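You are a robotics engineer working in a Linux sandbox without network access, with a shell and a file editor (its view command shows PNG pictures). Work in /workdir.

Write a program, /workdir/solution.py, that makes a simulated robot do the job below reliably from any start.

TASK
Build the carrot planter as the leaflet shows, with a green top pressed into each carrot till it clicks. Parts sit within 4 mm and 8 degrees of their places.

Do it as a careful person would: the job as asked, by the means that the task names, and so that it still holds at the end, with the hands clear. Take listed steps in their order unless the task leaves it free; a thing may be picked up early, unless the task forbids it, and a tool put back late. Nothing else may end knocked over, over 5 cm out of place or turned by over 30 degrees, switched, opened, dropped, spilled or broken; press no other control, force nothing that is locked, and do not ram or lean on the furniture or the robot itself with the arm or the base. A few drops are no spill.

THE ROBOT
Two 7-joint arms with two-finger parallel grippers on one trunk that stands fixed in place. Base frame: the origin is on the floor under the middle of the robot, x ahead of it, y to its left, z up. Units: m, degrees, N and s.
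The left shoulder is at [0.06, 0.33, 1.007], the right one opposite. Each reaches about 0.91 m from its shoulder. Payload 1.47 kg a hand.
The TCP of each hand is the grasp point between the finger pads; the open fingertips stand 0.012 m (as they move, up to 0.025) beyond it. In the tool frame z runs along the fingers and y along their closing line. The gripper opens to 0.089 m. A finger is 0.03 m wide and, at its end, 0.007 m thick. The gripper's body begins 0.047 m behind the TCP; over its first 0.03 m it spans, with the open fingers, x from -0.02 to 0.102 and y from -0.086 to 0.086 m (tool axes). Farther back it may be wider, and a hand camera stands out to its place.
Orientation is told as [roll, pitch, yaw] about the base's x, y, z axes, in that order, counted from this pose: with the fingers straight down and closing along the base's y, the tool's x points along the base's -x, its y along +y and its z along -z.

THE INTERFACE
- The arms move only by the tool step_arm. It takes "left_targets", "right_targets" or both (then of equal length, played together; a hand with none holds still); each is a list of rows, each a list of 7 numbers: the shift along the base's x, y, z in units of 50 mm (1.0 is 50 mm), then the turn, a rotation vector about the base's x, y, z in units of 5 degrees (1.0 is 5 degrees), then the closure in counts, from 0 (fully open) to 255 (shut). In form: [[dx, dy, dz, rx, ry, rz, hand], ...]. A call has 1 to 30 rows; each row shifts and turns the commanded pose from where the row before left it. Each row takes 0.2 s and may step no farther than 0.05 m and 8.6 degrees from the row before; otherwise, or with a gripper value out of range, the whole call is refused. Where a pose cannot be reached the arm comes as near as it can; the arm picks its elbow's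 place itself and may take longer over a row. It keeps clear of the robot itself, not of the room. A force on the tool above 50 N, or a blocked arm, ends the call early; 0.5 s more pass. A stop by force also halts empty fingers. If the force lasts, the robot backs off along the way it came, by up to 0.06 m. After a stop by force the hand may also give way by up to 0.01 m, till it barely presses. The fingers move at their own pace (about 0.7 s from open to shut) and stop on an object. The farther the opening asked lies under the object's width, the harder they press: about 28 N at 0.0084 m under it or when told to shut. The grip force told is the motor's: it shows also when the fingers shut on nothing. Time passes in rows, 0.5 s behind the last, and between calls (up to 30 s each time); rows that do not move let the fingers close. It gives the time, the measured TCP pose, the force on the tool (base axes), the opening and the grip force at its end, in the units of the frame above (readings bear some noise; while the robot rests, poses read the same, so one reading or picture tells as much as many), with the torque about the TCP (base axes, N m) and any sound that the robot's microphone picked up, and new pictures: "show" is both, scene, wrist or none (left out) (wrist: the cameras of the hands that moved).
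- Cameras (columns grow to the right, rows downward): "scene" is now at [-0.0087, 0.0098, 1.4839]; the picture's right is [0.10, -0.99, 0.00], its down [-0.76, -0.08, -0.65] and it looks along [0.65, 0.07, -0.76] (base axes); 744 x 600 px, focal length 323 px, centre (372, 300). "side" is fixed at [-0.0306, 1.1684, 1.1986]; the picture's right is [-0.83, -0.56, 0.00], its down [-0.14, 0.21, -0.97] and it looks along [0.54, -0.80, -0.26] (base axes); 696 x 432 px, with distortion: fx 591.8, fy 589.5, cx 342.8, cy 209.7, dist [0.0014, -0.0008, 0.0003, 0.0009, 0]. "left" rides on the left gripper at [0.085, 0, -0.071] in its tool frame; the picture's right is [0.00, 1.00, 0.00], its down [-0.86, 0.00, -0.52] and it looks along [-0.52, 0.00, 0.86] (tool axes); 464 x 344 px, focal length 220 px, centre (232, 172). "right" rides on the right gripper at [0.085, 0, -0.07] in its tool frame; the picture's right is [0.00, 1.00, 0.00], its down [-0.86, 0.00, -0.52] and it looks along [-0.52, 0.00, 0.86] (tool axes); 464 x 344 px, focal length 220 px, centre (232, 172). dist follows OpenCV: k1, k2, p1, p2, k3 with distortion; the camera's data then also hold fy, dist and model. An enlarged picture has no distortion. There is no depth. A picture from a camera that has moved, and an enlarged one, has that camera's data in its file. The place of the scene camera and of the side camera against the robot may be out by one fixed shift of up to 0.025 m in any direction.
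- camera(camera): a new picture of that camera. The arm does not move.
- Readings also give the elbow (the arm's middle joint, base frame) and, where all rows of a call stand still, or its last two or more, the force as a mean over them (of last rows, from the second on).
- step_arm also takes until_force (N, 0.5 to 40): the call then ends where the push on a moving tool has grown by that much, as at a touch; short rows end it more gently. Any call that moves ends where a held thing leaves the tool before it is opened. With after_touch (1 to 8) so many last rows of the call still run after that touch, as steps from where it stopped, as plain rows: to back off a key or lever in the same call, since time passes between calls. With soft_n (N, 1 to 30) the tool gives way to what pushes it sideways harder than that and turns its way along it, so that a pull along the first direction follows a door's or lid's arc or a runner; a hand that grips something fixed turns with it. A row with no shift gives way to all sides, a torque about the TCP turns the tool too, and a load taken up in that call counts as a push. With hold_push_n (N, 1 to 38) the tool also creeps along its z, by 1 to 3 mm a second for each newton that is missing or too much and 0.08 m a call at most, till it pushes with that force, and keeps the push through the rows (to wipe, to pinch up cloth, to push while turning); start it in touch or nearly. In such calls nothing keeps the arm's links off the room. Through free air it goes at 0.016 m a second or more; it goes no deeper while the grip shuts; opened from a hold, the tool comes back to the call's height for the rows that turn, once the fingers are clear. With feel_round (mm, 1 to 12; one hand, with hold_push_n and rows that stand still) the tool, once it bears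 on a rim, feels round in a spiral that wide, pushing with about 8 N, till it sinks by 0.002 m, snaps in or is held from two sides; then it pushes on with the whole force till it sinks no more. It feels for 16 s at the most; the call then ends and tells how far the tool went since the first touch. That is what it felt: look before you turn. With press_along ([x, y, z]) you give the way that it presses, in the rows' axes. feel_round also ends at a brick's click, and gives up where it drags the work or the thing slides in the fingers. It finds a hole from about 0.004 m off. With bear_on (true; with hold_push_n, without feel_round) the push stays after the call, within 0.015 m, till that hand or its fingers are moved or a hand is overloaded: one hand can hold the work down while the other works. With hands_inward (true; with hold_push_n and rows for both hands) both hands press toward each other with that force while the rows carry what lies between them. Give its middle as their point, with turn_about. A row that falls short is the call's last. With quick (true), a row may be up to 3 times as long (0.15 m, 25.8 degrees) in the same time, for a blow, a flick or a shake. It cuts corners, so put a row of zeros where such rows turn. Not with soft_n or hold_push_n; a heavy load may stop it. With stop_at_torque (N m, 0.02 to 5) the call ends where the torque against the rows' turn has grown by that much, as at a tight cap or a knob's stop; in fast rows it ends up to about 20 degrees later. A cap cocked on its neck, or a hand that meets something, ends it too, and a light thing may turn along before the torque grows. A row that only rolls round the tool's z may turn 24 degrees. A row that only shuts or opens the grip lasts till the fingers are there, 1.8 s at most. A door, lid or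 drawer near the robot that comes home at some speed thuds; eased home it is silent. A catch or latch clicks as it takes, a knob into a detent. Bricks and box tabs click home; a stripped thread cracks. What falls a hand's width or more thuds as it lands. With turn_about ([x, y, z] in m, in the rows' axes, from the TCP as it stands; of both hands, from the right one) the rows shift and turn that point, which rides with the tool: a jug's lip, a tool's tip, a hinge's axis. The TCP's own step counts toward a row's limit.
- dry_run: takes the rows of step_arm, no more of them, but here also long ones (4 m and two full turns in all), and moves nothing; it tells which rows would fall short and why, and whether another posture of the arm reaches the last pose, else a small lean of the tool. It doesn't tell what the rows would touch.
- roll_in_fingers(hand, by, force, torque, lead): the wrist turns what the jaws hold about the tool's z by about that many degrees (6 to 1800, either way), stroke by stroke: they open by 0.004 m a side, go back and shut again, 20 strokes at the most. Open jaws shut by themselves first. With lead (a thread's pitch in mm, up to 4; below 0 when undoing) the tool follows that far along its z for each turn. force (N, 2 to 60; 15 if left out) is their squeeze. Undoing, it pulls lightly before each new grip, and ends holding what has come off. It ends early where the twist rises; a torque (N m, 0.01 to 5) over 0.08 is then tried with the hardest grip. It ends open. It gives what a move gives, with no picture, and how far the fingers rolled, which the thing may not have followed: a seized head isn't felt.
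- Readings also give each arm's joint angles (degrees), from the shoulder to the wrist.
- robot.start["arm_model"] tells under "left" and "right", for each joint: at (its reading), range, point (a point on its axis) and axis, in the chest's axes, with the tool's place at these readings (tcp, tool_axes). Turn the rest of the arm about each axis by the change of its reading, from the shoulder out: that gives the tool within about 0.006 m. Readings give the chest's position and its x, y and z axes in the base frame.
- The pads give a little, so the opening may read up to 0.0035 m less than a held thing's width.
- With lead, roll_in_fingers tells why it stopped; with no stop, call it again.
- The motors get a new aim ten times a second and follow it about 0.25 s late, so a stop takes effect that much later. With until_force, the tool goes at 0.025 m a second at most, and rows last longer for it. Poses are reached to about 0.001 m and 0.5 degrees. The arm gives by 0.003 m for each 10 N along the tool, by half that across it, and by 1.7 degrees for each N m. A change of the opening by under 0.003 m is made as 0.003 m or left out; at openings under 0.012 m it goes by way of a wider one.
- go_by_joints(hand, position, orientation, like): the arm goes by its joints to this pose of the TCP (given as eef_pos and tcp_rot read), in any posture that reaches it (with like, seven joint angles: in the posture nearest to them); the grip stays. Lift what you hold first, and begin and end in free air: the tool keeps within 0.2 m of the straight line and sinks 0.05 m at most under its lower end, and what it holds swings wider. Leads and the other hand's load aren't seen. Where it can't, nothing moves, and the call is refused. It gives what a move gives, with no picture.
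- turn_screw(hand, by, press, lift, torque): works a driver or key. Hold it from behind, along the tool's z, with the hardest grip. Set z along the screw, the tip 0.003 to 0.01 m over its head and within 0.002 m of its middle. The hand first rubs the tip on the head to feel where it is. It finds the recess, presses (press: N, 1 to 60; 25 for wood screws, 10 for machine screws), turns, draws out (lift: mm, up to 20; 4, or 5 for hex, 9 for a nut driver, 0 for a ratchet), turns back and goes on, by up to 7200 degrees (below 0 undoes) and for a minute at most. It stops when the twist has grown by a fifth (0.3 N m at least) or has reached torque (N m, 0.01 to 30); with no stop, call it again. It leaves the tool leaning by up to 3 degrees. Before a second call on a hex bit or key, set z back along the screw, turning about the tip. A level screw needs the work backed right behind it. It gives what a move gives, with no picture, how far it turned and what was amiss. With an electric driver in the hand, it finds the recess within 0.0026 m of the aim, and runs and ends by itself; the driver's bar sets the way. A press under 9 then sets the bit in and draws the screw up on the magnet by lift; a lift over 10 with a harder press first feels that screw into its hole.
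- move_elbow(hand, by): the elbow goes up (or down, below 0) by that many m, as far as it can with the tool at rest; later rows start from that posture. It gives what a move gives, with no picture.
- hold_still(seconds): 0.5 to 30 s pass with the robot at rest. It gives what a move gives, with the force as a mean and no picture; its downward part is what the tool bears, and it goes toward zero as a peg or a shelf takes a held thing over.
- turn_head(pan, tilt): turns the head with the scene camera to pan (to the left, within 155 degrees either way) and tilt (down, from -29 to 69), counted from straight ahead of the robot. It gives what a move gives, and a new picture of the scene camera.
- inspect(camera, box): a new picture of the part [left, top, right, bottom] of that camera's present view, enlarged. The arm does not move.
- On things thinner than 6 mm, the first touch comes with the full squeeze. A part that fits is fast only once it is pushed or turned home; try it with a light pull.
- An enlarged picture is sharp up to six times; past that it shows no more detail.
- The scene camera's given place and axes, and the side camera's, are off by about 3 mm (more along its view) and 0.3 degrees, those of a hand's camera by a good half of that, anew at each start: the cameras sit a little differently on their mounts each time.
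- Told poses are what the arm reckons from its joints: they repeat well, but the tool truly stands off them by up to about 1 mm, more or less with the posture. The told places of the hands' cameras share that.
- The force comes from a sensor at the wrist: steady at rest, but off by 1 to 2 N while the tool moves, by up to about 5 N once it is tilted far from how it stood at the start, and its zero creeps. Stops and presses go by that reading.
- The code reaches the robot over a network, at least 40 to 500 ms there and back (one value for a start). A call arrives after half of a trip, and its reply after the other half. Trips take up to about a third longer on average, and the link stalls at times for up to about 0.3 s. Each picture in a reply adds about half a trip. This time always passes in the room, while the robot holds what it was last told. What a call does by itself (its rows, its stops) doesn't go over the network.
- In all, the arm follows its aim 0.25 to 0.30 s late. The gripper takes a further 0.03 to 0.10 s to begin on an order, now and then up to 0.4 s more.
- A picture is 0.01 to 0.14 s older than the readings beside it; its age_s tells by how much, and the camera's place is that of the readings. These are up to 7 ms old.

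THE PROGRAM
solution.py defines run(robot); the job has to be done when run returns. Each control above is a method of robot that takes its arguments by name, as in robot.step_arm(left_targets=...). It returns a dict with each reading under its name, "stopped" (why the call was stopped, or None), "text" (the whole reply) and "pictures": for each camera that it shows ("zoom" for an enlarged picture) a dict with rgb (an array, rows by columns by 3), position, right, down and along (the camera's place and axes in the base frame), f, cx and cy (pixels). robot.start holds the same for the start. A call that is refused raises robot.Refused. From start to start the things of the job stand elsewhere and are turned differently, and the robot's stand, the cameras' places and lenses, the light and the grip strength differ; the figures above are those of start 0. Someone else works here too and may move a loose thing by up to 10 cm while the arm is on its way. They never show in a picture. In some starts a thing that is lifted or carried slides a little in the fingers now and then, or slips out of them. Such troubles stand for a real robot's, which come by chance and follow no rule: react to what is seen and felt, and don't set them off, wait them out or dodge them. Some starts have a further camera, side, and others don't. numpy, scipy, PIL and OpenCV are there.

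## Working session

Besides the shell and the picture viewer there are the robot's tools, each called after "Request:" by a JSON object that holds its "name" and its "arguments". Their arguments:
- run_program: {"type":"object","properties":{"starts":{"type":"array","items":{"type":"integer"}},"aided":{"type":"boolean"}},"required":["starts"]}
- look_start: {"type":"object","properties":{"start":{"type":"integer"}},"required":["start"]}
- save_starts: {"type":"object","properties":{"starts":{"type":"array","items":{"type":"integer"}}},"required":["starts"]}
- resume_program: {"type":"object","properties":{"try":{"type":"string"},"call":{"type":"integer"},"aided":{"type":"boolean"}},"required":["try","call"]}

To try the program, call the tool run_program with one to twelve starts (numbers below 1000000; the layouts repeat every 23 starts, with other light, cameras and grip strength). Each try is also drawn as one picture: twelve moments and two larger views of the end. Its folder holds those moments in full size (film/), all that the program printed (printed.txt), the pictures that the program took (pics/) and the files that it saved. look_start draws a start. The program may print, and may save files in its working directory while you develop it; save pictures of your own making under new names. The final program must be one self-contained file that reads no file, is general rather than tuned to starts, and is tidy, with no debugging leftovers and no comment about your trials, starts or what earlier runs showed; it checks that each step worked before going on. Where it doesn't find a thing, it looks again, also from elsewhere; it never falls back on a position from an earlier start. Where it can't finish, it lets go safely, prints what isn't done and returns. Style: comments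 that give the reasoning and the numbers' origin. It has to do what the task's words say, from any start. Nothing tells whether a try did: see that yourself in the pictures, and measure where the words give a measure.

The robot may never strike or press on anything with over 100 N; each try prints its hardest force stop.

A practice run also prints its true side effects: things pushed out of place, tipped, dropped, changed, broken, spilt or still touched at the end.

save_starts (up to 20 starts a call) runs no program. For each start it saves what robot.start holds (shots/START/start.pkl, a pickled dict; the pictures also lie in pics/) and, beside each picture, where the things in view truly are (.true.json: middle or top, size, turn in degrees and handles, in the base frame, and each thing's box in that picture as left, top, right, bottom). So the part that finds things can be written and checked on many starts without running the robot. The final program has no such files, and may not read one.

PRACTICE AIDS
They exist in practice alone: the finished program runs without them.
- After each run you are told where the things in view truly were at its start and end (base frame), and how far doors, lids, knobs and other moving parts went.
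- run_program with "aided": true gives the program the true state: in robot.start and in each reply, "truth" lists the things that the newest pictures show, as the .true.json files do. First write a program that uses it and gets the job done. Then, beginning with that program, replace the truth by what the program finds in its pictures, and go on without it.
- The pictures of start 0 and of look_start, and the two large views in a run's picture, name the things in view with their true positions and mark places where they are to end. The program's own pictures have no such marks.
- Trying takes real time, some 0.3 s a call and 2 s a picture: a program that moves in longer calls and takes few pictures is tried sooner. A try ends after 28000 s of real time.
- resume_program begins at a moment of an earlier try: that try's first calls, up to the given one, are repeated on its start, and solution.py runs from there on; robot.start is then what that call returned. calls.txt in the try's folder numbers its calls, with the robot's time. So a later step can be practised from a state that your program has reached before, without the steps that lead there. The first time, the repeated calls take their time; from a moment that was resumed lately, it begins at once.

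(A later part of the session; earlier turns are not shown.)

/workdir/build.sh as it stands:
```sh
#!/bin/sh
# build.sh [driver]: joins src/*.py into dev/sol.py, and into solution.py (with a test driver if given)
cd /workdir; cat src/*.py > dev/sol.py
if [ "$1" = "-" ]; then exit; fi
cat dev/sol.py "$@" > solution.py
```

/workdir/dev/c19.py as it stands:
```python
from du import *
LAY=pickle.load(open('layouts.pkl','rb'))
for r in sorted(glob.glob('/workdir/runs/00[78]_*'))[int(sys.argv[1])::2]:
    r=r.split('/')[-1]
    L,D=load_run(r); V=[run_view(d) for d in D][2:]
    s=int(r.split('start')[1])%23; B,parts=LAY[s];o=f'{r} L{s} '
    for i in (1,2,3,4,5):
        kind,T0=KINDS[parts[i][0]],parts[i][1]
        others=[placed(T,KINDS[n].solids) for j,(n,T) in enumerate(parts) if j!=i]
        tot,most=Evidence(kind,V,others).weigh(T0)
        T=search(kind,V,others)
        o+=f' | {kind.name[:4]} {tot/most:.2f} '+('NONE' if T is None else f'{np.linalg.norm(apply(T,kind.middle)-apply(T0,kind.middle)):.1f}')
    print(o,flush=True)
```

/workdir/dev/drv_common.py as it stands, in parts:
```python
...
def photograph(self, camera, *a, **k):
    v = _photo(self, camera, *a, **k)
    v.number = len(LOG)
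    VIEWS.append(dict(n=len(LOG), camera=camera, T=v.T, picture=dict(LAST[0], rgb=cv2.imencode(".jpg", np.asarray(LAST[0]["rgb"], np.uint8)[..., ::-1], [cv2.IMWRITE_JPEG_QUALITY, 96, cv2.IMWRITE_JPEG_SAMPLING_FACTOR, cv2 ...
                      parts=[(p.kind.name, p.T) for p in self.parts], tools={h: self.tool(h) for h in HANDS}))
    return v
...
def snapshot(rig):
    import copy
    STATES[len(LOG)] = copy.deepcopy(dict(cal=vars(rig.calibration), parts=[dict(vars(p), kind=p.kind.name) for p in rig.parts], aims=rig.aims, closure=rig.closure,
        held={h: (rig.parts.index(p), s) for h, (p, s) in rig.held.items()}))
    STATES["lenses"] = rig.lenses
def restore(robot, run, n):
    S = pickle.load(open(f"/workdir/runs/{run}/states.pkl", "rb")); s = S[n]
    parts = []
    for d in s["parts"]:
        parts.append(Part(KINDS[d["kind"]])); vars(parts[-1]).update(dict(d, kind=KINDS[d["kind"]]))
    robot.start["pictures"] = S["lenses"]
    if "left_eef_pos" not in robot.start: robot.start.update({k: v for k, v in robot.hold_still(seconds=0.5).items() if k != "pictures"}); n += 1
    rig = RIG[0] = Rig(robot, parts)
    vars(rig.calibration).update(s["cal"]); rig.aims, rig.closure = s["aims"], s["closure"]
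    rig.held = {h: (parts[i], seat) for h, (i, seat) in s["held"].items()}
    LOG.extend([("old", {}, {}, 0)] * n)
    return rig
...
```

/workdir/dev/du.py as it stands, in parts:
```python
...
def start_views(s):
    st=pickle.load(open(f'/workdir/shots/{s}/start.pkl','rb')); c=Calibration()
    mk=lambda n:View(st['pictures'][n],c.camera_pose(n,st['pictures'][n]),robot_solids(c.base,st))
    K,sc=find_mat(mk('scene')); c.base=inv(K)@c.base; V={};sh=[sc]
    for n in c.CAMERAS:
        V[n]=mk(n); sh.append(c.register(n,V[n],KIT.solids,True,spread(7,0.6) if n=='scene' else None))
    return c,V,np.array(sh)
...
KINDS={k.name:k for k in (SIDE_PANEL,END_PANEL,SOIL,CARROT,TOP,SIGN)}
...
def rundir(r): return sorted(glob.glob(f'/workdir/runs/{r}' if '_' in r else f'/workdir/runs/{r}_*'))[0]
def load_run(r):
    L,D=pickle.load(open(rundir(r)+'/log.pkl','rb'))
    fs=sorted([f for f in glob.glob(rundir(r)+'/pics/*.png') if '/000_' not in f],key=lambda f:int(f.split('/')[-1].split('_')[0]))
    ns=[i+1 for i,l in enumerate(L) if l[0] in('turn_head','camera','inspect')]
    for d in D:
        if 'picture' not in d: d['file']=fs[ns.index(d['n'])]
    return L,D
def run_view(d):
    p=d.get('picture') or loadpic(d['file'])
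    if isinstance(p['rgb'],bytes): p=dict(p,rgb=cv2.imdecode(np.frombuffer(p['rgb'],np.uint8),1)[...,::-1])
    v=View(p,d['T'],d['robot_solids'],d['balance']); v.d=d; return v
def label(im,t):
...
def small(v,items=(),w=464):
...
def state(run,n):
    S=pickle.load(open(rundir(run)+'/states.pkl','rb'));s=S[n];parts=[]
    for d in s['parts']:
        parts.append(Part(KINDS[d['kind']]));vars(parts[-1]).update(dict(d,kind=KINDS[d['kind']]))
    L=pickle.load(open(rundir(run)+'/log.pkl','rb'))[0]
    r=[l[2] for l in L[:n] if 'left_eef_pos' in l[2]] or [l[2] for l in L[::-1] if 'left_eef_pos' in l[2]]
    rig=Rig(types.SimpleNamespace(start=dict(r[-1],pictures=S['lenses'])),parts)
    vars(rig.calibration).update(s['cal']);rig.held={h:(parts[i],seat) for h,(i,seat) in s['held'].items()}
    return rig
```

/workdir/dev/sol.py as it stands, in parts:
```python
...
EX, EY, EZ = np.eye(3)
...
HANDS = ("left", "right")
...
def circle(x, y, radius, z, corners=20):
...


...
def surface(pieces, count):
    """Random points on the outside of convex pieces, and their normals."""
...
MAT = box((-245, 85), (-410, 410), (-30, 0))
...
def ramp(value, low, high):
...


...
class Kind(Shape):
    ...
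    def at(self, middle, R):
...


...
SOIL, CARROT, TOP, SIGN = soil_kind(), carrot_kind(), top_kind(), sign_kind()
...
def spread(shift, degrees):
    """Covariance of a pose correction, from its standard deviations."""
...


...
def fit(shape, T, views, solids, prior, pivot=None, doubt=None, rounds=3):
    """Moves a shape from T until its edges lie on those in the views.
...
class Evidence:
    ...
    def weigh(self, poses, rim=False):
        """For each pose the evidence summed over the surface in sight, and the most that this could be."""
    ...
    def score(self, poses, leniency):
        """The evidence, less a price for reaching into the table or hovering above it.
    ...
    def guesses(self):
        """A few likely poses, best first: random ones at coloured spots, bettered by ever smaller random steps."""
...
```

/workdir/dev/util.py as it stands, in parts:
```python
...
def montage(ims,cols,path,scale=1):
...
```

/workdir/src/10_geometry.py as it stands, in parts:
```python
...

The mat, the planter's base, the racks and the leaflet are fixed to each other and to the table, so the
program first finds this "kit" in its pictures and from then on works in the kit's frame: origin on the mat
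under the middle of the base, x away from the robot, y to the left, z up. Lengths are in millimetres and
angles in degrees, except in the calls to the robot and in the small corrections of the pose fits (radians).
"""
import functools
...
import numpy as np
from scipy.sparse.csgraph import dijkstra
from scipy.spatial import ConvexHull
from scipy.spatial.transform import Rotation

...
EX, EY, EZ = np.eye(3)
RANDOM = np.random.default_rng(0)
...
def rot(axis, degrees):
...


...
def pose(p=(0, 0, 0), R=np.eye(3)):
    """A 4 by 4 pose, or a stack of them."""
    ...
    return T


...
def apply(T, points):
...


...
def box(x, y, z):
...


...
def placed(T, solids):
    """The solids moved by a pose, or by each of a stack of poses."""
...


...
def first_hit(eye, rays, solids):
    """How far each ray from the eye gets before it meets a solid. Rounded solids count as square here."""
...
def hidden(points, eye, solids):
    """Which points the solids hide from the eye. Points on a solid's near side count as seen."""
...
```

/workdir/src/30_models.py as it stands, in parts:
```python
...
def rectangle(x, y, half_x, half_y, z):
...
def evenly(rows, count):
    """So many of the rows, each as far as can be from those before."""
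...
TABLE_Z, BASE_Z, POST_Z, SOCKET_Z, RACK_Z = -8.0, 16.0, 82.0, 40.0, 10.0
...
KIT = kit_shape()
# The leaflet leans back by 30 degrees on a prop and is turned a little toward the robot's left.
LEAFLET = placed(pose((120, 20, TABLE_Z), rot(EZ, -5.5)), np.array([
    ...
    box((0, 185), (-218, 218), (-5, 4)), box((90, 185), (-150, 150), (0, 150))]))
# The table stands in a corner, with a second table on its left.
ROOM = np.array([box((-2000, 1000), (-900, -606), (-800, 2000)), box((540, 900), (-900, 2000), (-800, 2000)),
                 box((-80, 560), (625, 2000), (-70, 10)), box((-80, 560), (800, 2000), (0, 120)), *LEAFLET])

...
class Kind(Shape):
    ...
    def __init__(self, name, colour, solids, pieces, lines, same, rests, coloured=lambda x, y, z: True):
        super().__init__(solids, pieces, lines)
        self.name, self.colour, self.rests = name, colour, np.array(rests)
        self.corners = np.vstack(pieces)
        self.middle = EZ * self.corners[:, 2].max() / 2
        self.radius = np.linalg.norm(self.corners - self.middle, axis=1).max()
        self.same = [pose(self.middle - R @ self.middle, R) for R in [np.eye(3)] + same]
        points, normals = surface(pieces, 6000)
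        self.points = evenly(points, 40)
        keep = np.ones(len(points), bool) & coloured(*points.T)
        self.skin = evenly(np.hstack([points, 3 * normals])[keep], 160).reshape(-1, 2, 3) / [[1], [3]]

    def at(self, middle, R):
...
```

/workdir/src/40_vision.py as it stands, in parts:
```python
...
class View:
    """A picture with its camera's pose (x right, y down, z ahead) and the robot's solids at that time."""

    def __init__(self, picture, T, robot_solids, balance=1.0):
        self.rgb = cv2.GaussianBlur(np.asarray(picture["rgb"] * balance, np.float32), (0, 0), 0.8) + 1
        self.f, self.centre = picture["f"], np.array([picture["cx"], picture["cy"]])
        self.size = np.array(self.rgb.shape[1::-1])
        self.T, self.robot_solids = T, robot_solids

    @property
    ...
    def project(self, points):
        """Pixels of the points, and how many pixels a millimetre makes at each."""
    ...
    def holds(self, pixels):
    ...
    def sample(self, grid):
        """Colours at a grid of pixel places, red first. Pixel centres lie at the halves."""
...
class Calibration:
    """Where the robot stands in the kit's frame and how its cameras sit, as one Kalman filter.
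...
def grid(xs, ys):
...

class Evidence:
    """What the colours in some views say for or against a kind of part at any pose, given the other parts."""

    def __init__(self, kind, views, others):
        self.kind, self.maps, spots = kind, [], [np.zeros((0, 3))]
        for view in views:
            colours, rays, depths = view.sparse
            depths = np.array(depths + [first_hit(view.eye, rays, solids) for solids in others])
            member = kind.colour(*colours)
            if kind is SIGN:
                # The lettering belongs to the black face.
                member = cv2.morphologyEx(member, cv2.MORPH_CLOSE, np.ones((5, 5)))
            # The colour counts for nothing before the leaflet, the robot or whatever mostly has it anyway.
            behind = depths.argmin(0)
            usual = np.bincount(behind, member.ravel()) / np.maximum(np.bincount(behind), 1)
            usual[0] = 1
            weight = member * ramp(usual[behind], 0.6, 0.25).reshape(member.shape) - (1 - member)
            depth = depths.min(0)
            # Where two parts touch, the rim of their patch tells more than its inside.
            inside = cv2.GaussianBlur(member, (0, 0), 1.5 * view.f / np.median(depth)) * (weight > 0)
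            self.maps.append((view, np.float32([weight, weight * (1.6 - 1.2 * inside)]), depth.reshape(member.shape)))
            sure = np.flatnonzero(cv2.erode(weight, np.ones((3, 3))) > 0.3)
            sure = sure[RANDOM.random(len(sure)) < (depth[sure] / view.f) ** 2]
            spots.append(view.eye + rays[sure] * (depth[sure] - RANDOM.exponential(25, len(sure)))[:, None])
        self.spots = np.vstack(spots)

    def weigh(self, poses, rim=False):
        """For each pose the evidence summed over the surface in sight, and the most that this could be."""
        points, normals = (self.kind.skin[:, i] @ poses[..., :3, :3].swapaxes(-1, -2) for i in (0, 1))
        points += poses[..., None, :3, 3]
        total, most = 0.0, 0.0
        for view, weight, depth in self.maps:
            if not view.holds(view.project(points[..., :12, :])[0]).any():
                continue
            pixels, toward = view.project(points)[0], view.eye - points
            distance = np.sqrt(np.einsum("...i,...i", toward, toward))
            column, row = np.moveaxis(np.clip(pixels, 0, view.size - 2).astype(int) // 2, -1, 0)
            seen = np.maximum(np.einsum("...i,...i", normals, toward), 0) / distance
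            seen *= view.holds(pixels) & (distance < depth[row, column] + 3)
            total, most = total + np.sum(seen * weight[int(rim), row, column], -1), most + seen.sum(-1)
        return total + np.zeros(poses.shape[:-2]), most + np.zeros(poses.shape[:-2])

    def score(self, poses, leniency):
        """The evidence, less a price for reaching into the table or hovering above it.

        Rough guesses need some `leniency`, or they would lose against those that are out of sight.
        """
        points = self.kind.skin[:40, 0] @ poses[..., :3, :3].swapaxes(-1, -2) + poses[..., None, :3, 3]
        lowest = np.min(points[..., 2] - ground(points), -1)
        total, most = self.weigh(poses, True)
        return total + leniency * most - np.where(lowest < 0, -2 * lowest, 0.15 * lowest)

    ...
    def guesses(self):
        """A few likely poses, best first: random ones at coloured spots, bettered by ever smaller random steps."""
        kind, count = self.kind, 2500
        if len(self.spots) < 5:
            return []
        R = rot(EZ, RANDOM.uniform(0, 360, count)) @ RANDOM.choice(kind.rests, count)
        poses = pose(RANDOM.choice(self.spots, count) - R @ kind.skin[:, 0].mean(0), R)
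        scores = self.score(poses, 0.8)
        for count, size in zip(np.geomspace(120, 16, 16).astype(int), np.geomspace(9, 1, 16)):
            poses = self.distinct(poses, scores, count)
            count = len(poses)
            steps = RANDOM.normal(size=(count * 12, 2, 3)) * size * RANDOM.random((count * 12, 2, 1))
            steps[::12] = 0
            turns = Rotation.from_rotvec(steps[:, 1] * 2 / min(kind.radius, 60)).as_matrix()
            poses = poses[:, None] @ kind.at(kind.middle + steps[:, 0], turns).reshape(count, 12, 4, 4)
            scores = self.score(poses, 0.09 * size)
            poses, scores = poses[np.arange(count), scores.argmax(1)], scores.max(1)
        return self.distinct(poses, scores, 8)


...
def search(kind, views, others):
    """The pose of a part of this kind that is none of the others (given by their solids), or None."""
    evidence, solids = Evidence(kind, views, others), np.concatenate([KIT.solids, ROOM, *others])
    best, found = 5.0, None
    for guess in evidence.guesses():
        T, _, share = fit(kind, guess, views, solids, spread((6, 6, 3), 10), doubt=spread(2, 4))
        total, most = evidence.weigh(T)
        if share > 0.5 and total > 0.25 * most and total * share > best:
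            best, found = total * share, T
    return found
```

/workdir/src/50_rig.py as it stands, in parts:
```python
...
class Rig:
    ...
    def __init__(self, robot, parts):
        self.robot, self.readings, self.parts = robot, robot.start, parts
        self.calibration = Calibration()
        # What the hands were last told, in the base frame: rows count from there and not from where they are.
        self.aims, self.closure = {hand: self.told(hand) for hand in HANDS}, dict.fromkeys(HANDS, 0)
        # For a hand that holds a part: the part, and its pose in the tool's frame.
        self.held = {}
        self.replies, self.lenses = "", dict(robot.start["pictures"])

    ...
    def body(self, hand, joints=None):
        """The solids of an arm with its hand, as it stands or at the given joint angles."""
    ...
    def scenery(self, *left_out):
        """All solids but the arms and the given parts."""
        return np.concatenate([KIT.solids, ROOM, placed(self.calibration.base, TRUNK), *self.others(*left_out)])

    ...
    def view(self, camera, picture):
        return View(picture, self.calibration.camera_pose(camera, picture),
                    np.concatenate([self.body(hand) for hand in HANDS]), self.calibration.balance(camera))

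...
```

View /workdir/pics/m1.png

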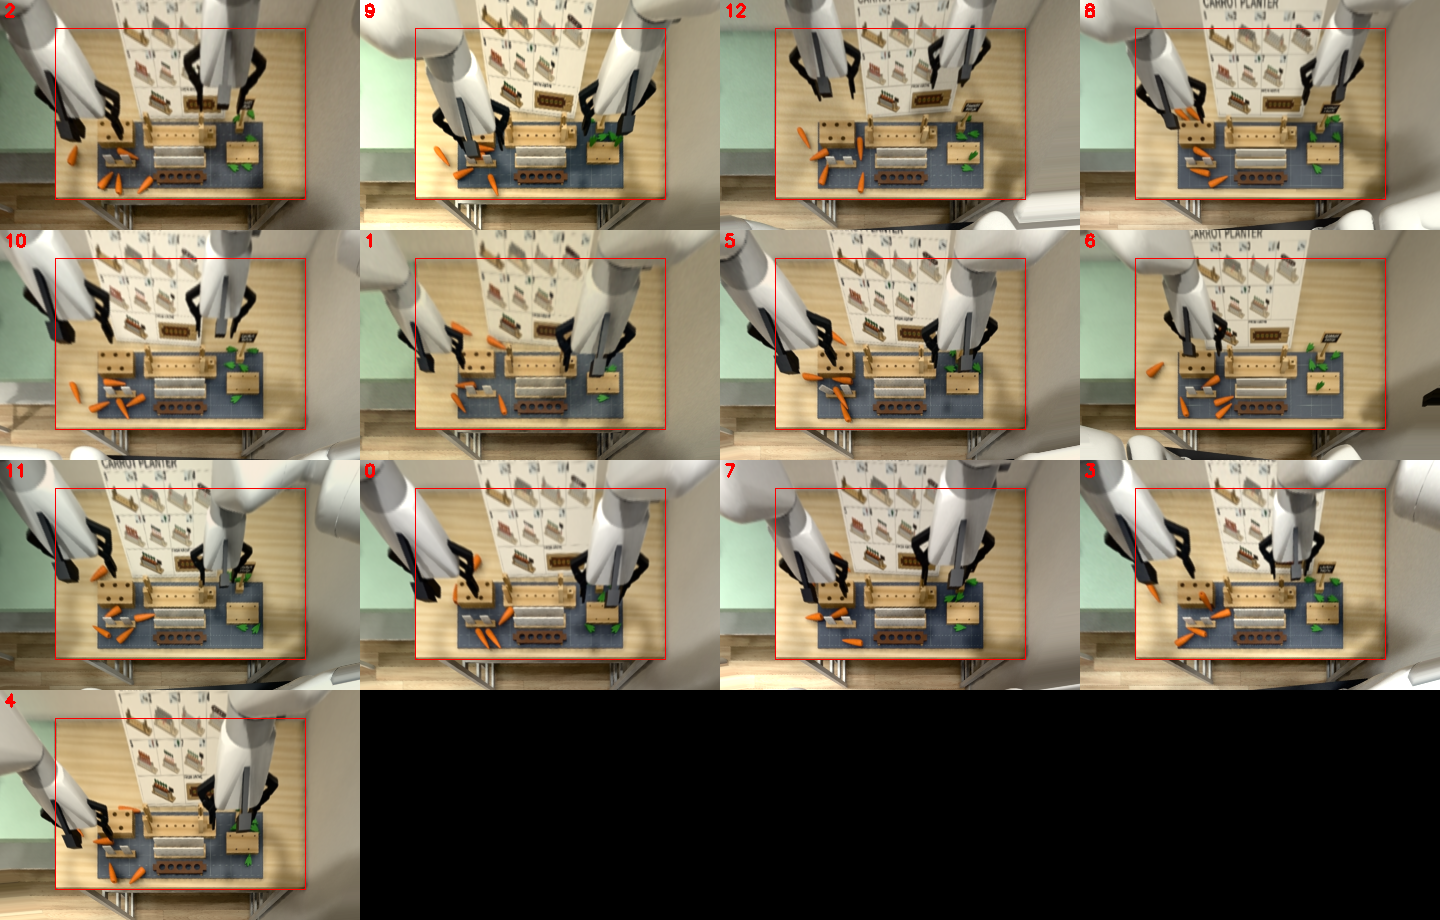

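```bash
cd /workdir
python - <<'E'
import re
s=open('src/10_geometry.py').read()
s=s.replace("from scipy.sparse","from scipy.cluster.vq import kmeans2\nfrom scipy.sparse")
s=s.replace('''The mat, the planter's base, the racks and the leaflet are fixed to each other and to the table, so the
program first finds this "kit" in its pictures and from then on works in the kit's frame: origin on the mat
under the middle of the base, x away from the robot, y to the left, z up. Lengths are in millimetres and
angles in degrees, except in the calls to the robot and in the small corrections of the pose fits (radians).
''','''The mat, the planter's base and the racks are fixed to each other and to the table, so the program first
finds this "kit" in its pictures and from then on works in the kit's frame: origin on the mat under the
middle of the base, x away from the robot, y to the left, z up. Lengths are in millimetres and angles in
degrees, except in the calls to the robot and in the small corrections of the pose fits (radians).
''')
open('src/10_geometry.py','w').write(s)

s=open('src/30_models.py').read()
a=s.index("# The leaflet leans back");b=s.index("# The table stands in a corner")
s=s[:a]+'''# The leaflet is an A3 sheet that leans back on a prop. Its origin is the middle of its lower edge.
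LEAN = pose(R=rot(EY, 29.5))
LEAFLET = np.array([*placed(LEAN, box((-4, 10), (-216, 216), (0, 312))[None]),
                    box((0, 185), (-216, 216), (-5, 4)), box((90, 185), (-150, 150), (0, 150))])
'''+s[b:]
s=s.replace(", *LEAFLET])","])")
s=s.replace('''        self.skin = evenly(np.hstack([points, 3 * normals])[keep], 160).reshape(-1, 2, 3) / [[1], [3]]
''','''        # Patches of the coloured surface: their middles, and their normals scaled by their areas.
        samples = np.hstack([points, 5 * normals])[keep]
        patches, labels = kmeans2(samples, evenly(samples, 140), minit="matrix")
        self.skin = patches[:, :3] - 0.1 * patches[:, 3:], patches[:, 3:] * 32 * np.bincount(labels)[:, None] / len(labels)
''')
open('src/30_models.py','w').write(s)

s=open('src/40_vision.py').read()
s=s.replace("robot_solids","cover").replace("and the robot's solids at that time","and the solids of room and robot")
s=s.replace("groups = [np.concatenate([ROOM, self.cover])] +","groups = [self.cover] +")
s=s.replace('''        cover = np.concatenate([solids, self.cover])
        return self.holds(self.project(points)[0]) & ~hidden(points, self.eye, cover)''','''        return self.holds(self.project(points)[0]) & ~hidden(points, self.eye, np.concatenate([solids, self.cover]))''')
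s=s.replace("(self.kind.skin[:, i] @ poses[..., :3, :3].swapaxes(-1, -2) for i in (0, 1))","(rows @ poses[..., :3, :3].swapaxes(-1, -2) for rows in self.kind.skin)")
s=s.replace("self.kind.skin[:40, 0]","self.kind.points").replace("kind.skin[:, 0].mean(0)","kind.skin[0].mean(0)")
s=s.replace("np.concatenate([KIT.solids, ROOM, *others])","np.concatenate([KIT.solids, *others])")
s=s.replace('''class Evidence:''','''def find_leaflet(view):
    """The leaflet's pose behind the mat: where the picture is paler inside its rim than outside."""
    sheets = [apply(LEAN, [(0, y * (210 + out), z) for y, z in ((-1, 200), (-1, 5 - out), (1, 5 - out), (1, 200))])
              for out in (-5, 5)]
    rims = np.array([np.linspace(sheet[:-1], sheet[1:], 25).reshape(-1, 3) for sheet in sheets])
    spots = np.pad(grid(np.arange(80, 190, 3), np.arange(-150, 150, 3)), ((0, 0), (0, 0), (0, 1))).reshape(-1, 3)
    results = []
    for yaw in range(-15, 16):
        r, _, b = view.sample(view.project(spots[:, None] + TABLE_Z * EZ + rims.reshape(-1, 3) @ rot(EZ, -yaw))[0])
        scores = np.clip(np.subtract(*np.split(b / r, 2, 1)), 0, 0.15).mean(1)
        results.append((pose(spots[scores.argmax()] + TABLE_Z * EZ, rot(EZ, yaw)), scores.max()))
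    return max(results, key=lambda result: result[1])[0]


class Evidence:''')
open('src/40_vision.py','w').write(s)
s=open('src/50_rig.py').read()
s=s.replace("        self.calibration = Calibration()\n","        self.calibration, self.room = Calibration(), ROOM\n")
s=s.replace("[KIT.solids, ROOM, placed","[KIT.solids, self.room, placed")
s=s.replace("np.concatenate([self.body(hand) for hand in HANDS]), self.cal","np.concatenate([self.room, *map(self.body, HANDS)]), self.cal")
open('src/50_rig.py','w').write(s)
s=open('dev/drv_common.py').read()
s=s.replace("v.robot_solids","v.cover").replace("aims=rig.aims,","room=rig.room, aims=rig.aims,").replace('''rig.aims, rig.closure = s["aims"], s["closure"]''','''rig.aims, rig.closure = s["aims"], s["closure"]
    rig.room = s["room"] if "room" in s else np.concatenate([ROOM, placed(pickle.load(open("/workdir/dev/leaflets.pkl", "rb"))[2], LEAFLET)])''')
open('dev/drv_common.py','w').write(s)
E
./build.sh -; cd dev; cat > c21.py <<'E'
from du import *
ims=[];out={}
for s in range(13):
    c,V,sh=start_views(s);v=V['scene'];t0=time.time();T=out[s]=find_leaflet(v);print(s,T[:2,3],np.degrees(np.arctan2(T[1,0],T[0,0])).round(),round(time.time()-t0,1),end='; ')
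    G=apply(T@LEAN,np.pad(grid(np.arange(260,-260,-2.),np.arange(340,-40,-2.)),((0,0),(0,0),(1,0))))
    im=np.ascontiguousarray(np.clip(np.moveaxis(v.sample(v.project(G)[0]),0,-1),0,255).astype(np.uint8))
    cv2.rectangle(im,(22,14),(238,170),(255,0,0));ims.append(label(im,s))
montage(ims,5,'/workdir/pics/m1.png',0.9);pickle.dump(out,open('leaflets.pkl','wb'))
E
python c21.py
```

```text
0 [110. -30.] 1.0 1.2; 1 [125.  45.] -6.0 1.1; 2 [104.  -9.] -1.0 1.2; 3 [131. -45.] -2.0 1.2; 4 [110. -24.] -2.0 1.1; 5 [113.  21.] -5.0 1.0; 6 [101.  60.] 0.0 1.0; 7 [122.  18.] -3.0 1.1; 8 [110.   3.] 0.0 1.1; 9 [125.  39.] -7.0 1.0; 10 [128. 111.] -4.0 0.9; 11 [107.  30.] 0.0 1.0; 12 [122. -39.] 4.0 1.0; 
```

View /workdir/pics/m1.png

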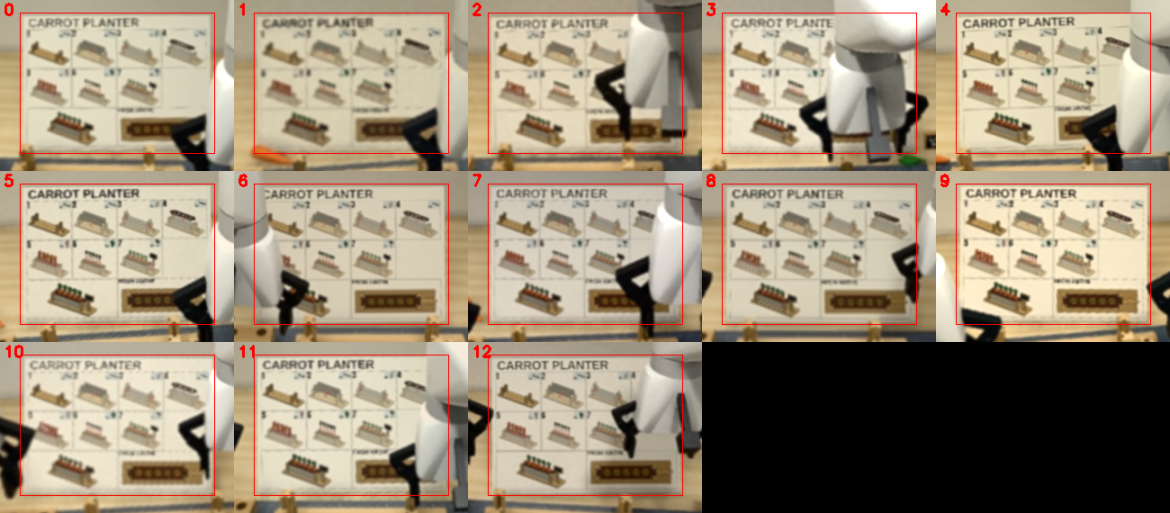

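```bash
cd /workdir/dev; python - <<'E'
s=open('du.py').read()
s=s.replace("""        if 'picture' not in d: d['file']=fs[ns.index(d['n'])]
""","""        if 'picture' not in d: d['file']=fs[ns.index(d['n'])]
        if int(r[:3])<18: d['robot_solids']=np.concatenate([d['robot_solids'],room(int(rundir(r).split('start')[1])%23)])
""")
s=s.replace("def load_run","def room(s): return np.concatenate([ROOM,placed(pickle.load(open('/workdir/dev/leaflets.pkl','rb'))[s],LEAFLET)])\ndef load_run")
s=s.replace("    vars(rig.calibration).update(s['cal']);","    rig.room=s['room'] if 'room' in s else room(2);vars(rig.calibration).update(s['cal']);")
open('du.py','w').write(s)
E
(python c19.py 0 > /tmp/a.txt 2>&1 &); python c19.py 1; sleep 30; cat /tmp/a.txt
```

```text
007_start9 L9  | side 0.63 0.1 | end  0.30 NONE | end  0.03 NONE | soil 0.96 0.0 | sign 0.74 NONE
008_start31 L8  | side 0.54 0.1 | end  0.14 NONE | end  -0.00 NONE | soil 0.95 0.0 | sign 0.62 2.0
008_start47 L1  | side 0.42 0.2 | end  0.23 NONE | end  0.14 NONE | soil 0.96 0.0 | sign 0.51 0.0
008_start52 L6  | side 0.63 0.1 | end  0.09 NONE | end  -0.00 NONE | soil 0.94 0.0 | sign 0.43 NONE
008_start69 L0  | side 0.46 0.7 | end  0.19 NONE | end  0.15 NONE | soil 0.92 0.0 | sign 0.44 NONE
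008_start72 L3  | side 0.64 0.1 | end  0.11 NONE | end  0.10 162.2 | soil 0.96 0.0 | sign 0.50 NONE
007_start2 L2  | side 0.45 0.4 | end  -0.02 NONE | end  -0.22 NONE | soil 0.92 0.0 | sign 0.59 NONE
008_start12 L12  | side 0.57 0.1 | end  0.13 NONE | end  0.07 NONE | soil 0.95 0.0 | sign 0.67 NONE
008_start33 L10  | side 0.66 0.2 | end  0.14 NONE | end  0.10 NONE | soil 0.98 0.0 | sign 0.40 NONE
008_start5 L5  | side 0.42 0.0 | end  0.04 834.6 | end  -0.12 926.7 | soil 0.96 0.0 | sign 0.91 4.4
008_start57 L11  | side 0.63 0.1 | end  0.07 97.2 | end  -0.03 NONE | soil 0.96 0.0 | sign 0.52 NONE
008_start7 L7  | side 0.65 20.9 | end  0.20 NONE | end  0.11 NONE | soil 0.97 0.0 | sign 0.41 NONE
008_start96 L4  | side 0.58 0.1 | end  0.46 0.0 | end  0.13 NONE | soil 0.91 0.0 | sign 0.69 35.1
```

```bash
cd /workdir/dev; cat > c20.py <<'E'
from du import *
LAY=pickle.load(open('layouts.pkl','rb'))
ims=[]
for r,i in (('008_start57',3),('008_start57',5)):
    L,D=load_run(r); V=[run_view(d) for d in D][2:]
    s=int(r.split('start')[1])%23; B,parts=LAY[s];kind,T0=KINDS[parts[i][0]],parts[i][1]
    oth=[placed(T,KINDS[n].solids) for j,(n,T) in enumerate(parts) if j!=i]
    for v in V:
        ev=Evidence(kind,[v],oth);w=ev.maps[0][1];print(np.round(ev.weigh(T0)),end=' ')
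        p=v.project(apply(T0,kind.skin[0].mean(0))[None])[0][0]
        if v.holds(p):
            c=lambda im,k:cv2.resize(cv2.getRectSubPix(im,(100//k,100//k),tuple(p/k)),(150,150))
            m=c(np.dstack([(w[0]*127+128).astype(np.uint8)]*3),2)
            for u in (v.project(apply(T0,kind.skin[0]))[0]-p)*1.5+75: cv2.circle(m,tuple(u.astype(int).tolist()),0,(255,0,0))
            ims.append(np.vstack([c(np.clip(v.rgb,0,255).astype(np.uint8),1),m]))
    ev=Evidence(kind,V,oth);solids=np.concatenate([KIT.solids,*oth]);print(ev.score(T0,0.09))
    for g in ev.guesses()[:5]:
        T,_,sh=fit(kind,g,V,solids,spread((6,6,3),10),doubt=spread(2,4))
        print(apply(g,kind.middle).round(),g[:3,2],np.round(ev.weigh(g)),ev.score(g,0.09).round(),'->',apply(T,kind.middle).round(),T[:3,2],round(sh,2),np.round(ev.weigh(T)))
montage(ims,9,'/workdir/pics/m1.png',1)
E
python c20.py
```

```text
[2. 7.] [-28.  40.] [-22.  34.] [20. 24.] [0. 0.] [0. 0.] [-11.  19.] [0. 0.] [33. 36.] [0. 0.] [0. 0.] -68.2451244239985
[-249.  388.   16.] [0.28 0.91 0.31] [ 1. 47.] -6.0 -> [-252.  381.   16.] [0.01 1.   0.09] 0.33 [-8. 51.]
[-252.  381.   22.] [ 0.37  0.78 -0.5 ] [-2. 28.] -6.0 -> [-247.  380.   19.] [ 0.28  0.78 -0.57] 0.17 [-14.  45.]
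[-251.  382.   21.] [ 0.   -0.26  0.96] [-2. 27.] -7.0 -> [-251.  379.   21.] [ 0.14 -0.41  0.9 ] 0.19 [-11.  34.]
[-250.  387.   34.] [0.21 0.17 0.96] [-4. 14.] -8.0 -> [-251.  386.   34.] [0.06 0.33 0.94] 0.11 [-14.  31.]
[-94.  31.  45.] [-0.07  0.94  0.32] [ -5. 136.] -9.0 -> [-95.  34.  40.] [-0.09  0.96  0.28] 0.41 [ -9. 126.]
[0. 0.] [0. 0.] [-1.  1.] [0. 0.] [0. 0.] [-1.  1.] [-9.  9.] [0. 0.] [0. 0.] [0. 0.] [47. 55.] 10.390812657092132
[-178. -281.   83.] [-0.64 -0.18  0.75] [45. 93.] 23.0 -> [-177. -286.   80.] [-0.63 -0.25  0.73] 0.28 [37. 92.]
[-177. -308.   87.] [-0.58  0.12  0.8 ] [37. 77.] 19.0 -> [-175. -310.   90.] [-0.58  0.17  0.8 ] 0.27 [  7. 109.]
[-253. -218.    8.] [-1.    0.09 -0.03] [22. 74.] 18.0 -> [-252. -211.   10.] [-1. -0.  0.] 0.18 [15. 87.]
[-250.  315.   20.] [-0.95  0.03  0.29] [20. 77.] 17.0 -> [-253.  313.   21.] [-0.9   0.17  0.39] 0.31 [15. 78.]
[-248.  321.   35.] [-0.83  0.05  0.55] [18. 74.] 17.0 -> [-250.  325.   36.] [-0.93  0.02  0.38] 0.31 [10. 77.]
```

View /workdir/pics/m1.png

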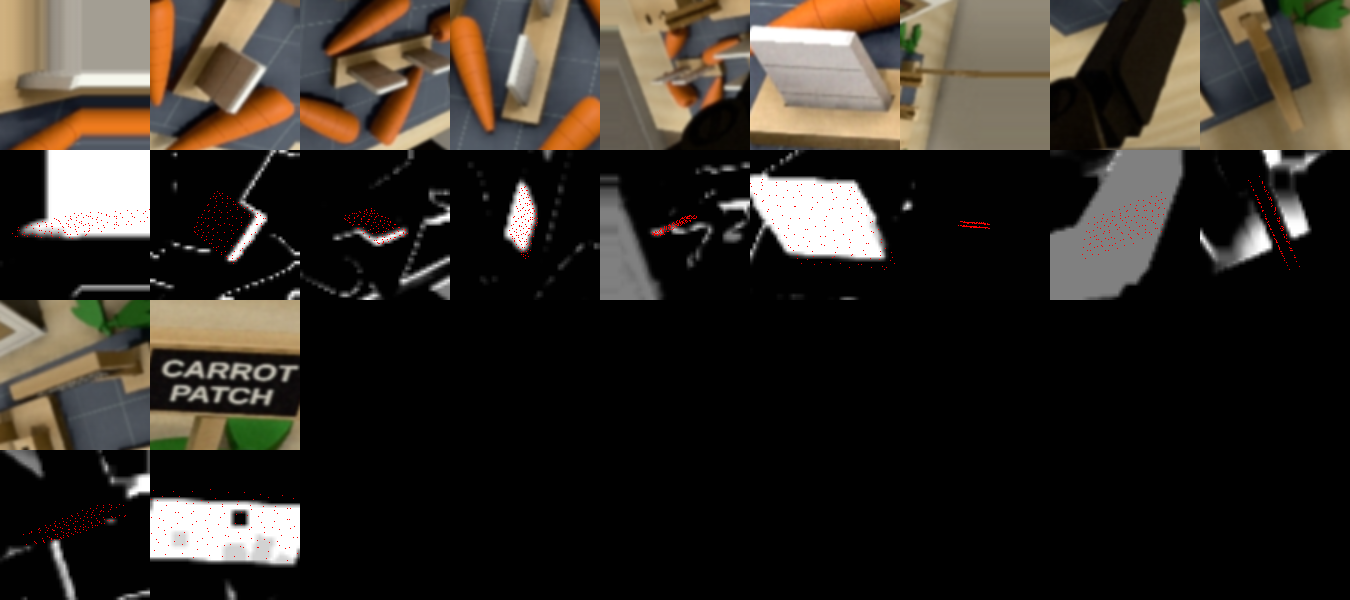

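```bash
cd /workdir; python - <<'E'
s=open('src/40_vision.py').read()
s=s.replace('''        total, most = 0.0, 0.0
''','''        if self.kind.colour is white:
            # A face that looks down or to the back wall takes on the table's colour.
            normals *= (normals @ (EZ - EX) > 0)[..., None]
        total, most = 0.0, 0.0
''')
s=s.replace('''            inside = cv2.GaussianBlur(member, (0, 0), 1.5 * view.f / np.median(depth)) * (weight > 0)
            self.maps.append((view, np.float32([weight, weight * (1.6 - 1.2 * inside)]), depth.reshape(member.shape)))
''','''            inside = cv2.GaussianBlur(member, (0, 0), 1.5 * view.f / np.median(depth)) * (weight > 0)
            stress = 1.6 - 1.2 * inside if kind in (CARROT, TOP) else 1
            self.maps.append((view, np.float32([weight, weight * stress]), depth.reshape(member.shape)))
''').replace("Where two parts touch","Where two carrots or tops touch")
open('src/40_vision.py','w').write(s)
E
./build.sh -; cd dev; (python c19.py 0 > /tmp/a.txt 2>&1 &); python c19.py 1; sleep 30; cat /tmp/a.txt
```

```text
007_start9 L9  | side 0.92 8.7 | end  0.83 0.0 | end  0.82 0.1 | soil 0.96 0.0 | sign 0.74 NONE
008_start31 L8  | side 0.94 0.0 | end  0.69 0.1 | end  0.83 0.0 | soil 0.95 0.0 | sign 0.62 NONE
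008_start47 L1  | side 1.00 0.2 | end  0.82 0.3 | end  0.87 0.0 | soil 0.96 0.0 | sign 0.51 NONE
008_start52 L6  | side 0.93 0.1 | end  0.64 0.1 | end  0.76 0.0 | soil 0.94 0.0 | sign 0.43 NONE
008_start69 L0  | side 0.90 0.6 | end  0.73 0.1 | end  0.83 0.1 | soil 0.92 0.0 | sign 0.44 NONE
008_start72 L3  | side 0.97 0.1 | end  0.80 0.1 | end  0.78 0.1 | soil 0.96 0.0 | sign 0.50 NONE
007_start2 L2  | side 0.86 0.3 | end  0.50 0.2 | end  0.55 0.1 | soil 0.92 0.0 | sign 0.59 NONE
008_start12 L12  | side 0.98 0.1 | end  0.73 0.1 | end  0.87 0.0 | soil 0.95 0.0 | sign 0.67 NONE
008_start33 L10  | side 1.00 7.3 | end  0.78 0.1 | end  0.88 0.0 | soil 0.98 0.0 | sign 0.40 NONE
008_start5 L5  | side 0.94 0.0 | end  0.68 1.2 | end  0.30 11.4 | soil 0.96 0.0 | sign 0.91 NONE
008_start57 L11  | side 0.95 0.0 | end  0.68 0.1 | end  0.82 0.0 | soil 0.96 0.0 | sign 0.52 NONE
008_start7 L7  | side 0.97 NONE | end  0.87 NONE | end  0.91 NONE | soil 0.97 0.0 | sign 0.41 NONE
008_start96 L4  | side 0.92 0.0 | end  0.90 0.1 | end  0.93 0.0 | soil 0.91 0.0 | sign 0.69 NONE
```

```bash
cd /workdir/dev; cat > c22.py <<'E'
from du import *
LAY=pickle.load(open('layouts.pkl','rb'))
r,i=sys.argv[1],int(sys.argv[2])
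L,D=load_run(r); V=[run_view(d) for d in D][2:]
s=int(r.split('start')[1])%23; B,parts=LAY[s];kind,T0=KINDS[parts[i][0]],parts[i][1]
oth=[placed(T,KINDS[n].solids) for j,(n,T) in enumerate(parts) if j!=i]
ev=Evidence(kind,V,oth);solids=np.concatenate([KIT.solids,*oth]);print(ev.score(T0,0.09),ev.weigh(T0),len(ev.spots),(np.linalg.norm(ev.spots-apply(T0,kind.middle),axis=1)<40).sum())
for g in ev.guesses()[:4]:
    T,_,sh=fit(kind,g,V,solids,spread((6,6,3),10),doubt=spread(2,4))
    print(apply(g,kind.middle).round(),g[:3,2],np.round(ev.weigh(g)),ev.score(g,0.09).round(),'->',apply(T,kind.middle).round(),T[:3,2],round(sh,2),np.round(ev.weigh(T)))
montage([np.vstack([small(v,w=200),cv2.resize(np.dstack([(w[0]*127+128).astype(np.uint8)]*3),(200,150))]) for v,w,_ in ev.maps],6,'/workdir/pics/m1.png',1)
E
python c22.py 008_start7 2
```

```text
79.34819934118663 (np.float64(71.99552393907085), np.float64(82.75290373517711)) 3997 376
[-68. 556.  15.] [-0.75 -0.14  0.64] [ 36. 157.] 50.0 -> [-64. 556.  15.] [-0.73 -0.15  0.67] 0.04 [ 3. 28.]
[-65. 557.  12.] [ 0.22 -0.89 -0.41] [ 35. 163.] 49.0 -> [-64. 558.  15.] [ 0.27 -0.86 -0.44] 0.06 [ 33. 157.]
[ 47. 559.   8.] [ 0.38 -0.76 -0.52] [ 33. 184.] 49.0 -> [ 47. 564.   9.] [ 0.23 -0.92 -0.32] 0.08 [ 24. 195.]
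[-99. 564.  11.] [-0.63  0.53  0.57] [ 31. 192.] 48.0 -> [-103.  561.    9.] [-0.51  0.5   0.7 ] 0.1 [ 28. 182.]
```

View /workdir/pics/m1.png

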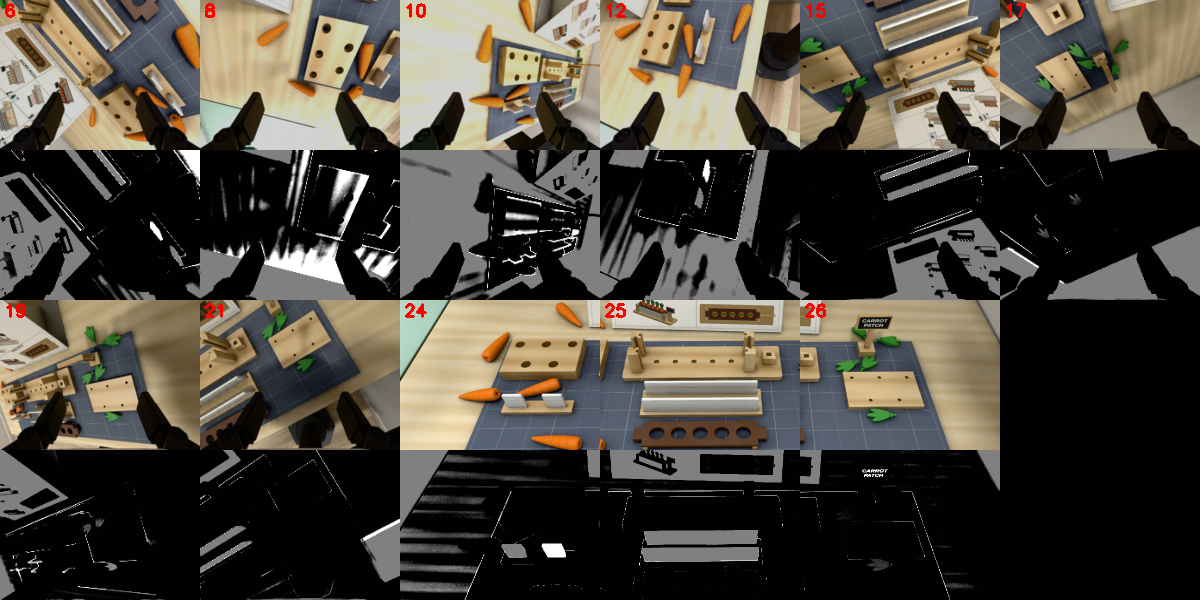

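```bash
cd /workdir; python - <<'E'
s=open('src/40_vision.py').read()
a=s.index("class Evidence:")
s=s[:a]+'''class Evidence:
    """What the colours in some views say for or against a kind of part at any pose, given the other parts."""

    def __init__(self, kind, views, others):
        self.kind, self.maps, spots = kind, [], [np.zeros((0, 3))]
        for view in views:
            colours, rays, depths = view.sparse
            depths = np.array(depths + [first_hit(view.eye, rays, solids) for solids in others])
            member = kind.colour(*colours)
            if kind is SIGN:
                # The lettering belongs to the black face.
                member = cv2.morphologyEx(member, cv2.MORPH_CLOSE, np.ones((5, 5)))
            # The colour counts for nothing before the leaflet, the robot or whatever mostly has it anyway.
            behind, depth = depths.argmin(0), depths.min(0)
            usual = np.bincount(behind, member.ravel()) / np.maximum(np.bincount(behind), 1)
            usual[0] = 1
            weight = member * ramp(usual[behind], 0.6, 0.25).reshape(member.shape) - (1 - member)
            # Where two carrots or tops touch, the rim of their patch tells more than its inside.
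            inside = cv2.GaussianBlur(member, (0, 0), 1.5 * view.f / np.median(depth)) * (weight > 0)
            stress = 1.6 - 1.2 * inside if kind in (CARROT, TOP) else 1
            self.maps.append((view, np.float32([weight, weight * stress]), depth.reshape(member.shape)))
            sure = np.flatnonzero(cv2.erode(weight, np.ones((3, 3))) > 0.3)
            sure = sure[RANDOM.random(len(sure)) < (depth[sure] / view.f) ** 2]
            spots.append(view.eye + rays[sure] * (depth[sure] - RANDOM.exponential(25, len(sure)))[:, None])
        self.spots = np.vstack(spots)

    def votes(self, points, normals=None, rim=False):
        """The evidence at each point, summed over the views that have it in sight, and the most it could be."""
        total, most = np.zeros((2, *points.shape[:-1]))
        for view, weight, depth in self.maps:
            pixels, toward = view.project(points)[0], view.eye - points
            seen = view.holds(pixels)
            if seen.any():
                distance = np.sqrt(np.einsum("...i,...i", toward, toward))
                column, row = np.moveaxis(np.clip(pixels, 0, view.size - 2).astype(int) // 2, -1, 0)
                seen &= distance < depth[row, column] + 3
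                if normals is not None:
                    seen = seen * np.maximum(np.einsum("...i,...i", normals, toward), 0) / distance
                total, most = total + seen * weight[int(rim), row, column], most + seen
        return total, most

    def weigh(self, poses, rim=False):
        """The same for the part at each pose, summed over its surface."""
        points, normals = (rows @ poses[..., :3, :3].swapaxes(-1, -2) for rows in self.kind.skin)
        if self.kind.colour is white:
            # A face that looks down or to the back wall takes on the table's colour.
            normals *= (normals @ (EZ - EX) > 0)[..., None]
        return np.sum(self.votes(points + poses[..., None, :3, 3], normals, rim), -1)

    def score(self, poses, leniency):
        """The evidence, less a price for reaching into the table or hovering above it.

        Rough guesses need some `leniency`, or they would lose against those that are out of sight.
        """
        points = self.kind.points @ poses[..., :3, :3].swapaxes(-1, -2) + poses[..., None, :3, 3]
        lowest = np.min(points[..., 2] - ground(points), -1)
        total, most = self.weigh(poses, True)
        return total + leniency * most - np.where(lowest < 0, -2 * lowest, 0.15 * lowest)

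    def distinct(self, poses, scores, count):
        """The best poses, without those whose two ends lie close to a better one's."""
        poses = poses[np.argsort(-scores)[:4 * count]]
        ends = np.hstack([poses[:, :3, 3], poses[:, :3, 3] + poses[:, :3, :3] @ (2 * self.kind.middle)])
        return poses[~np.tril(cdist(ends, ends) < 12, -1).any(1)][:count]

    def guesses(self):
        """A few likely poses: random ones at coloured spots, bettered by ever smaller random steps.

        The spots around them are used up, so that another call looks elsewhere.
        """
        kind, count = self.kind, 2500
        if len(self.spots) < 5:
            return []
        R = rot(EZ, RANDOM.uniform(0, 360, count)) @ RANDOM.choice(kind.rests, count)
        odds, centre = 2 ** self.votes(self.spots)[0].clip(max=2), kind.skin[0].mean(0)
        poses = pose(RANDOM.choice(self.spots, count, p=odds / odds.sum()) - R @ centre, R)
        scores = self.score(poses, 0.8)
        for count, size in zip(np.geomspace(120, 16, 16).astype(int), np.geomspace(9, 1, 16)):
            poses = self.distinct(poses, scores, count)
            steps = RANDOM.normal(size=(len(poses) * 12, 2, 3)) * size * RANDOM.random((len(poses) * 12, 2, 1))
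            steps[::12] = 0
            turns = Rotation.from_rotvec(steps[:, 1] * 2 / min(kind.radius, 60)).as_matrix()
            poses = poses[:, None] @ kind.at(kind.middle + steps[:, 0], turns).reshape(-1, 12, 4, 4)
            scores = self.score(poses, 0.09 * size)
            poses, scores = poses[np.arange(len(poses)), scores.argmax(1)], scores.max(1)
        poses = self.distinct(poses, scores, 6)
        self.spots = self.spots[cdist(self.spots, [apply(T, centre) for T in poses]).min(1) > 35]
        return poses


def ground(points):
    return np.where(np.all(np.abs(points[..., :2] - MAT[:2, 3]) < MAT[:2, 4], -1), 0, TABLE_Z)


def search(kind, views, others, hint=None):
    """The pose of a part of this kind that is none of the others (given by their solids), or None.

    A `hint` is tried first. Both the edges and the colours have to agree.
    """
    evidence, solids = Evidence(kind, views, others), np.concatenate([KIT.solids, *others])
    best, found = 5.0, None
    for guesses in itertools.chain([[] if hint is None else [hint]], (evidence.guesses() for _ in range(4))):
        for guess in guesses:
            T, _, share = fit(kind, guess, views, solids, spread((6, 6, 3), 10), doubt=spread(2, 120 / kind.radius))
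            if share > 0.35:
                T, _, share = fit(kind, T, views, solids, spread((6, 6, 3), 10), doubt=spread(kind.radius / 30, 1))
            total, most = evidence.weigh(T)
            if share > 0.55 and total > 0.25 * most and total * share > best:
                best, found = total * share, T
        if found is not None:
            break
    return found


'''
open('src/40_vision.py','w').write(s)
s=open('src/10_geometry.py').read()
s=s.replace("from scipy.spatial.transform","from scipy.spatial.distance import cdist\nfrom scipy.spatial.transform")
open('src/10_geometry.py','w').write(s)
E
./build.sh -; cd dev; (python c19.py 0 > /tmp/a.txt 2>&1 &); python c19.py 1; sleep 45; cat /tmp/a.txt
```

```text
007_start9 L9  | side 0.92 0.6 | end  0.83 0.0 | end  0.82 0.0 | soil 0.96 0.0 | sign 0.74 NONE
008_start31 L8  | side 0.94 0.0 | end  0.69 0.1 | end  0.83 0.0 | soil 0.95 0.0 | sign 0.62 NONE
008_start47 L1  | side 1.00 0.2 | end  0.82 0.1 | end  0.87 0.0 | soil 0.96 0.0 | sign 0.51 NONE
008_start52 L6  | side 0.93 0.1 | end  0.64 0.0 | end  0.76 0.0 | soil 0.94 0.0 | sign 0.43 NONE
008_start69 L0  | side 0.90 0.8 | end  0.73 0.0 | end  0.83 0.1 | soil 0.92 0.0 | sign 0.44 NONE
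008_start72 L3  | side 0.97 0.0 | end  0.80 0.0 | end  0.78 0.1 | soil 0.96 0.0 | sign 0.50 NONE
007_start2 L2  | side 0.86 2.6 | end  0.50 0.1 | end  0.55 0.0 | soil 0.92 0.0 | sign 0.59 NONE
008_start12 L12  | side 0.98 0.1 | end  0.73 0.1 | end  0.87 0.0 | soil 0.95 0.0 | sign 0.67 NONE
008_start33 L10  | side 1.00 0.2 | end  0.78 0.1 | end  0.88 0.1 | soil 0.98 0.0 | sign 0.40 NONE
008_start5 L5  | side 0.94 0.1 | end  0.68 1.2 | end  0.30 11.4 | soil 0.96 0.0 | sign 0.91 NONE
008_start57 L11  | side 0.95 0.1 | end  0.68 0.0 | end  0.82 0.1 | soil 0.96 0.0 | sign 0.52 355.8
008_start7 L7  | side 0.97 0.2 | end  0.87 0.0 | end  0.91 0.0 | soil 0.97 0.0 | sign 0.41 NONE
008_start96 L4  | side 0.92 0.1 | end  0.90 0.0 | end  0.93 0.0 | soil 0.91 0.0 | sign 0.69 NONE
```

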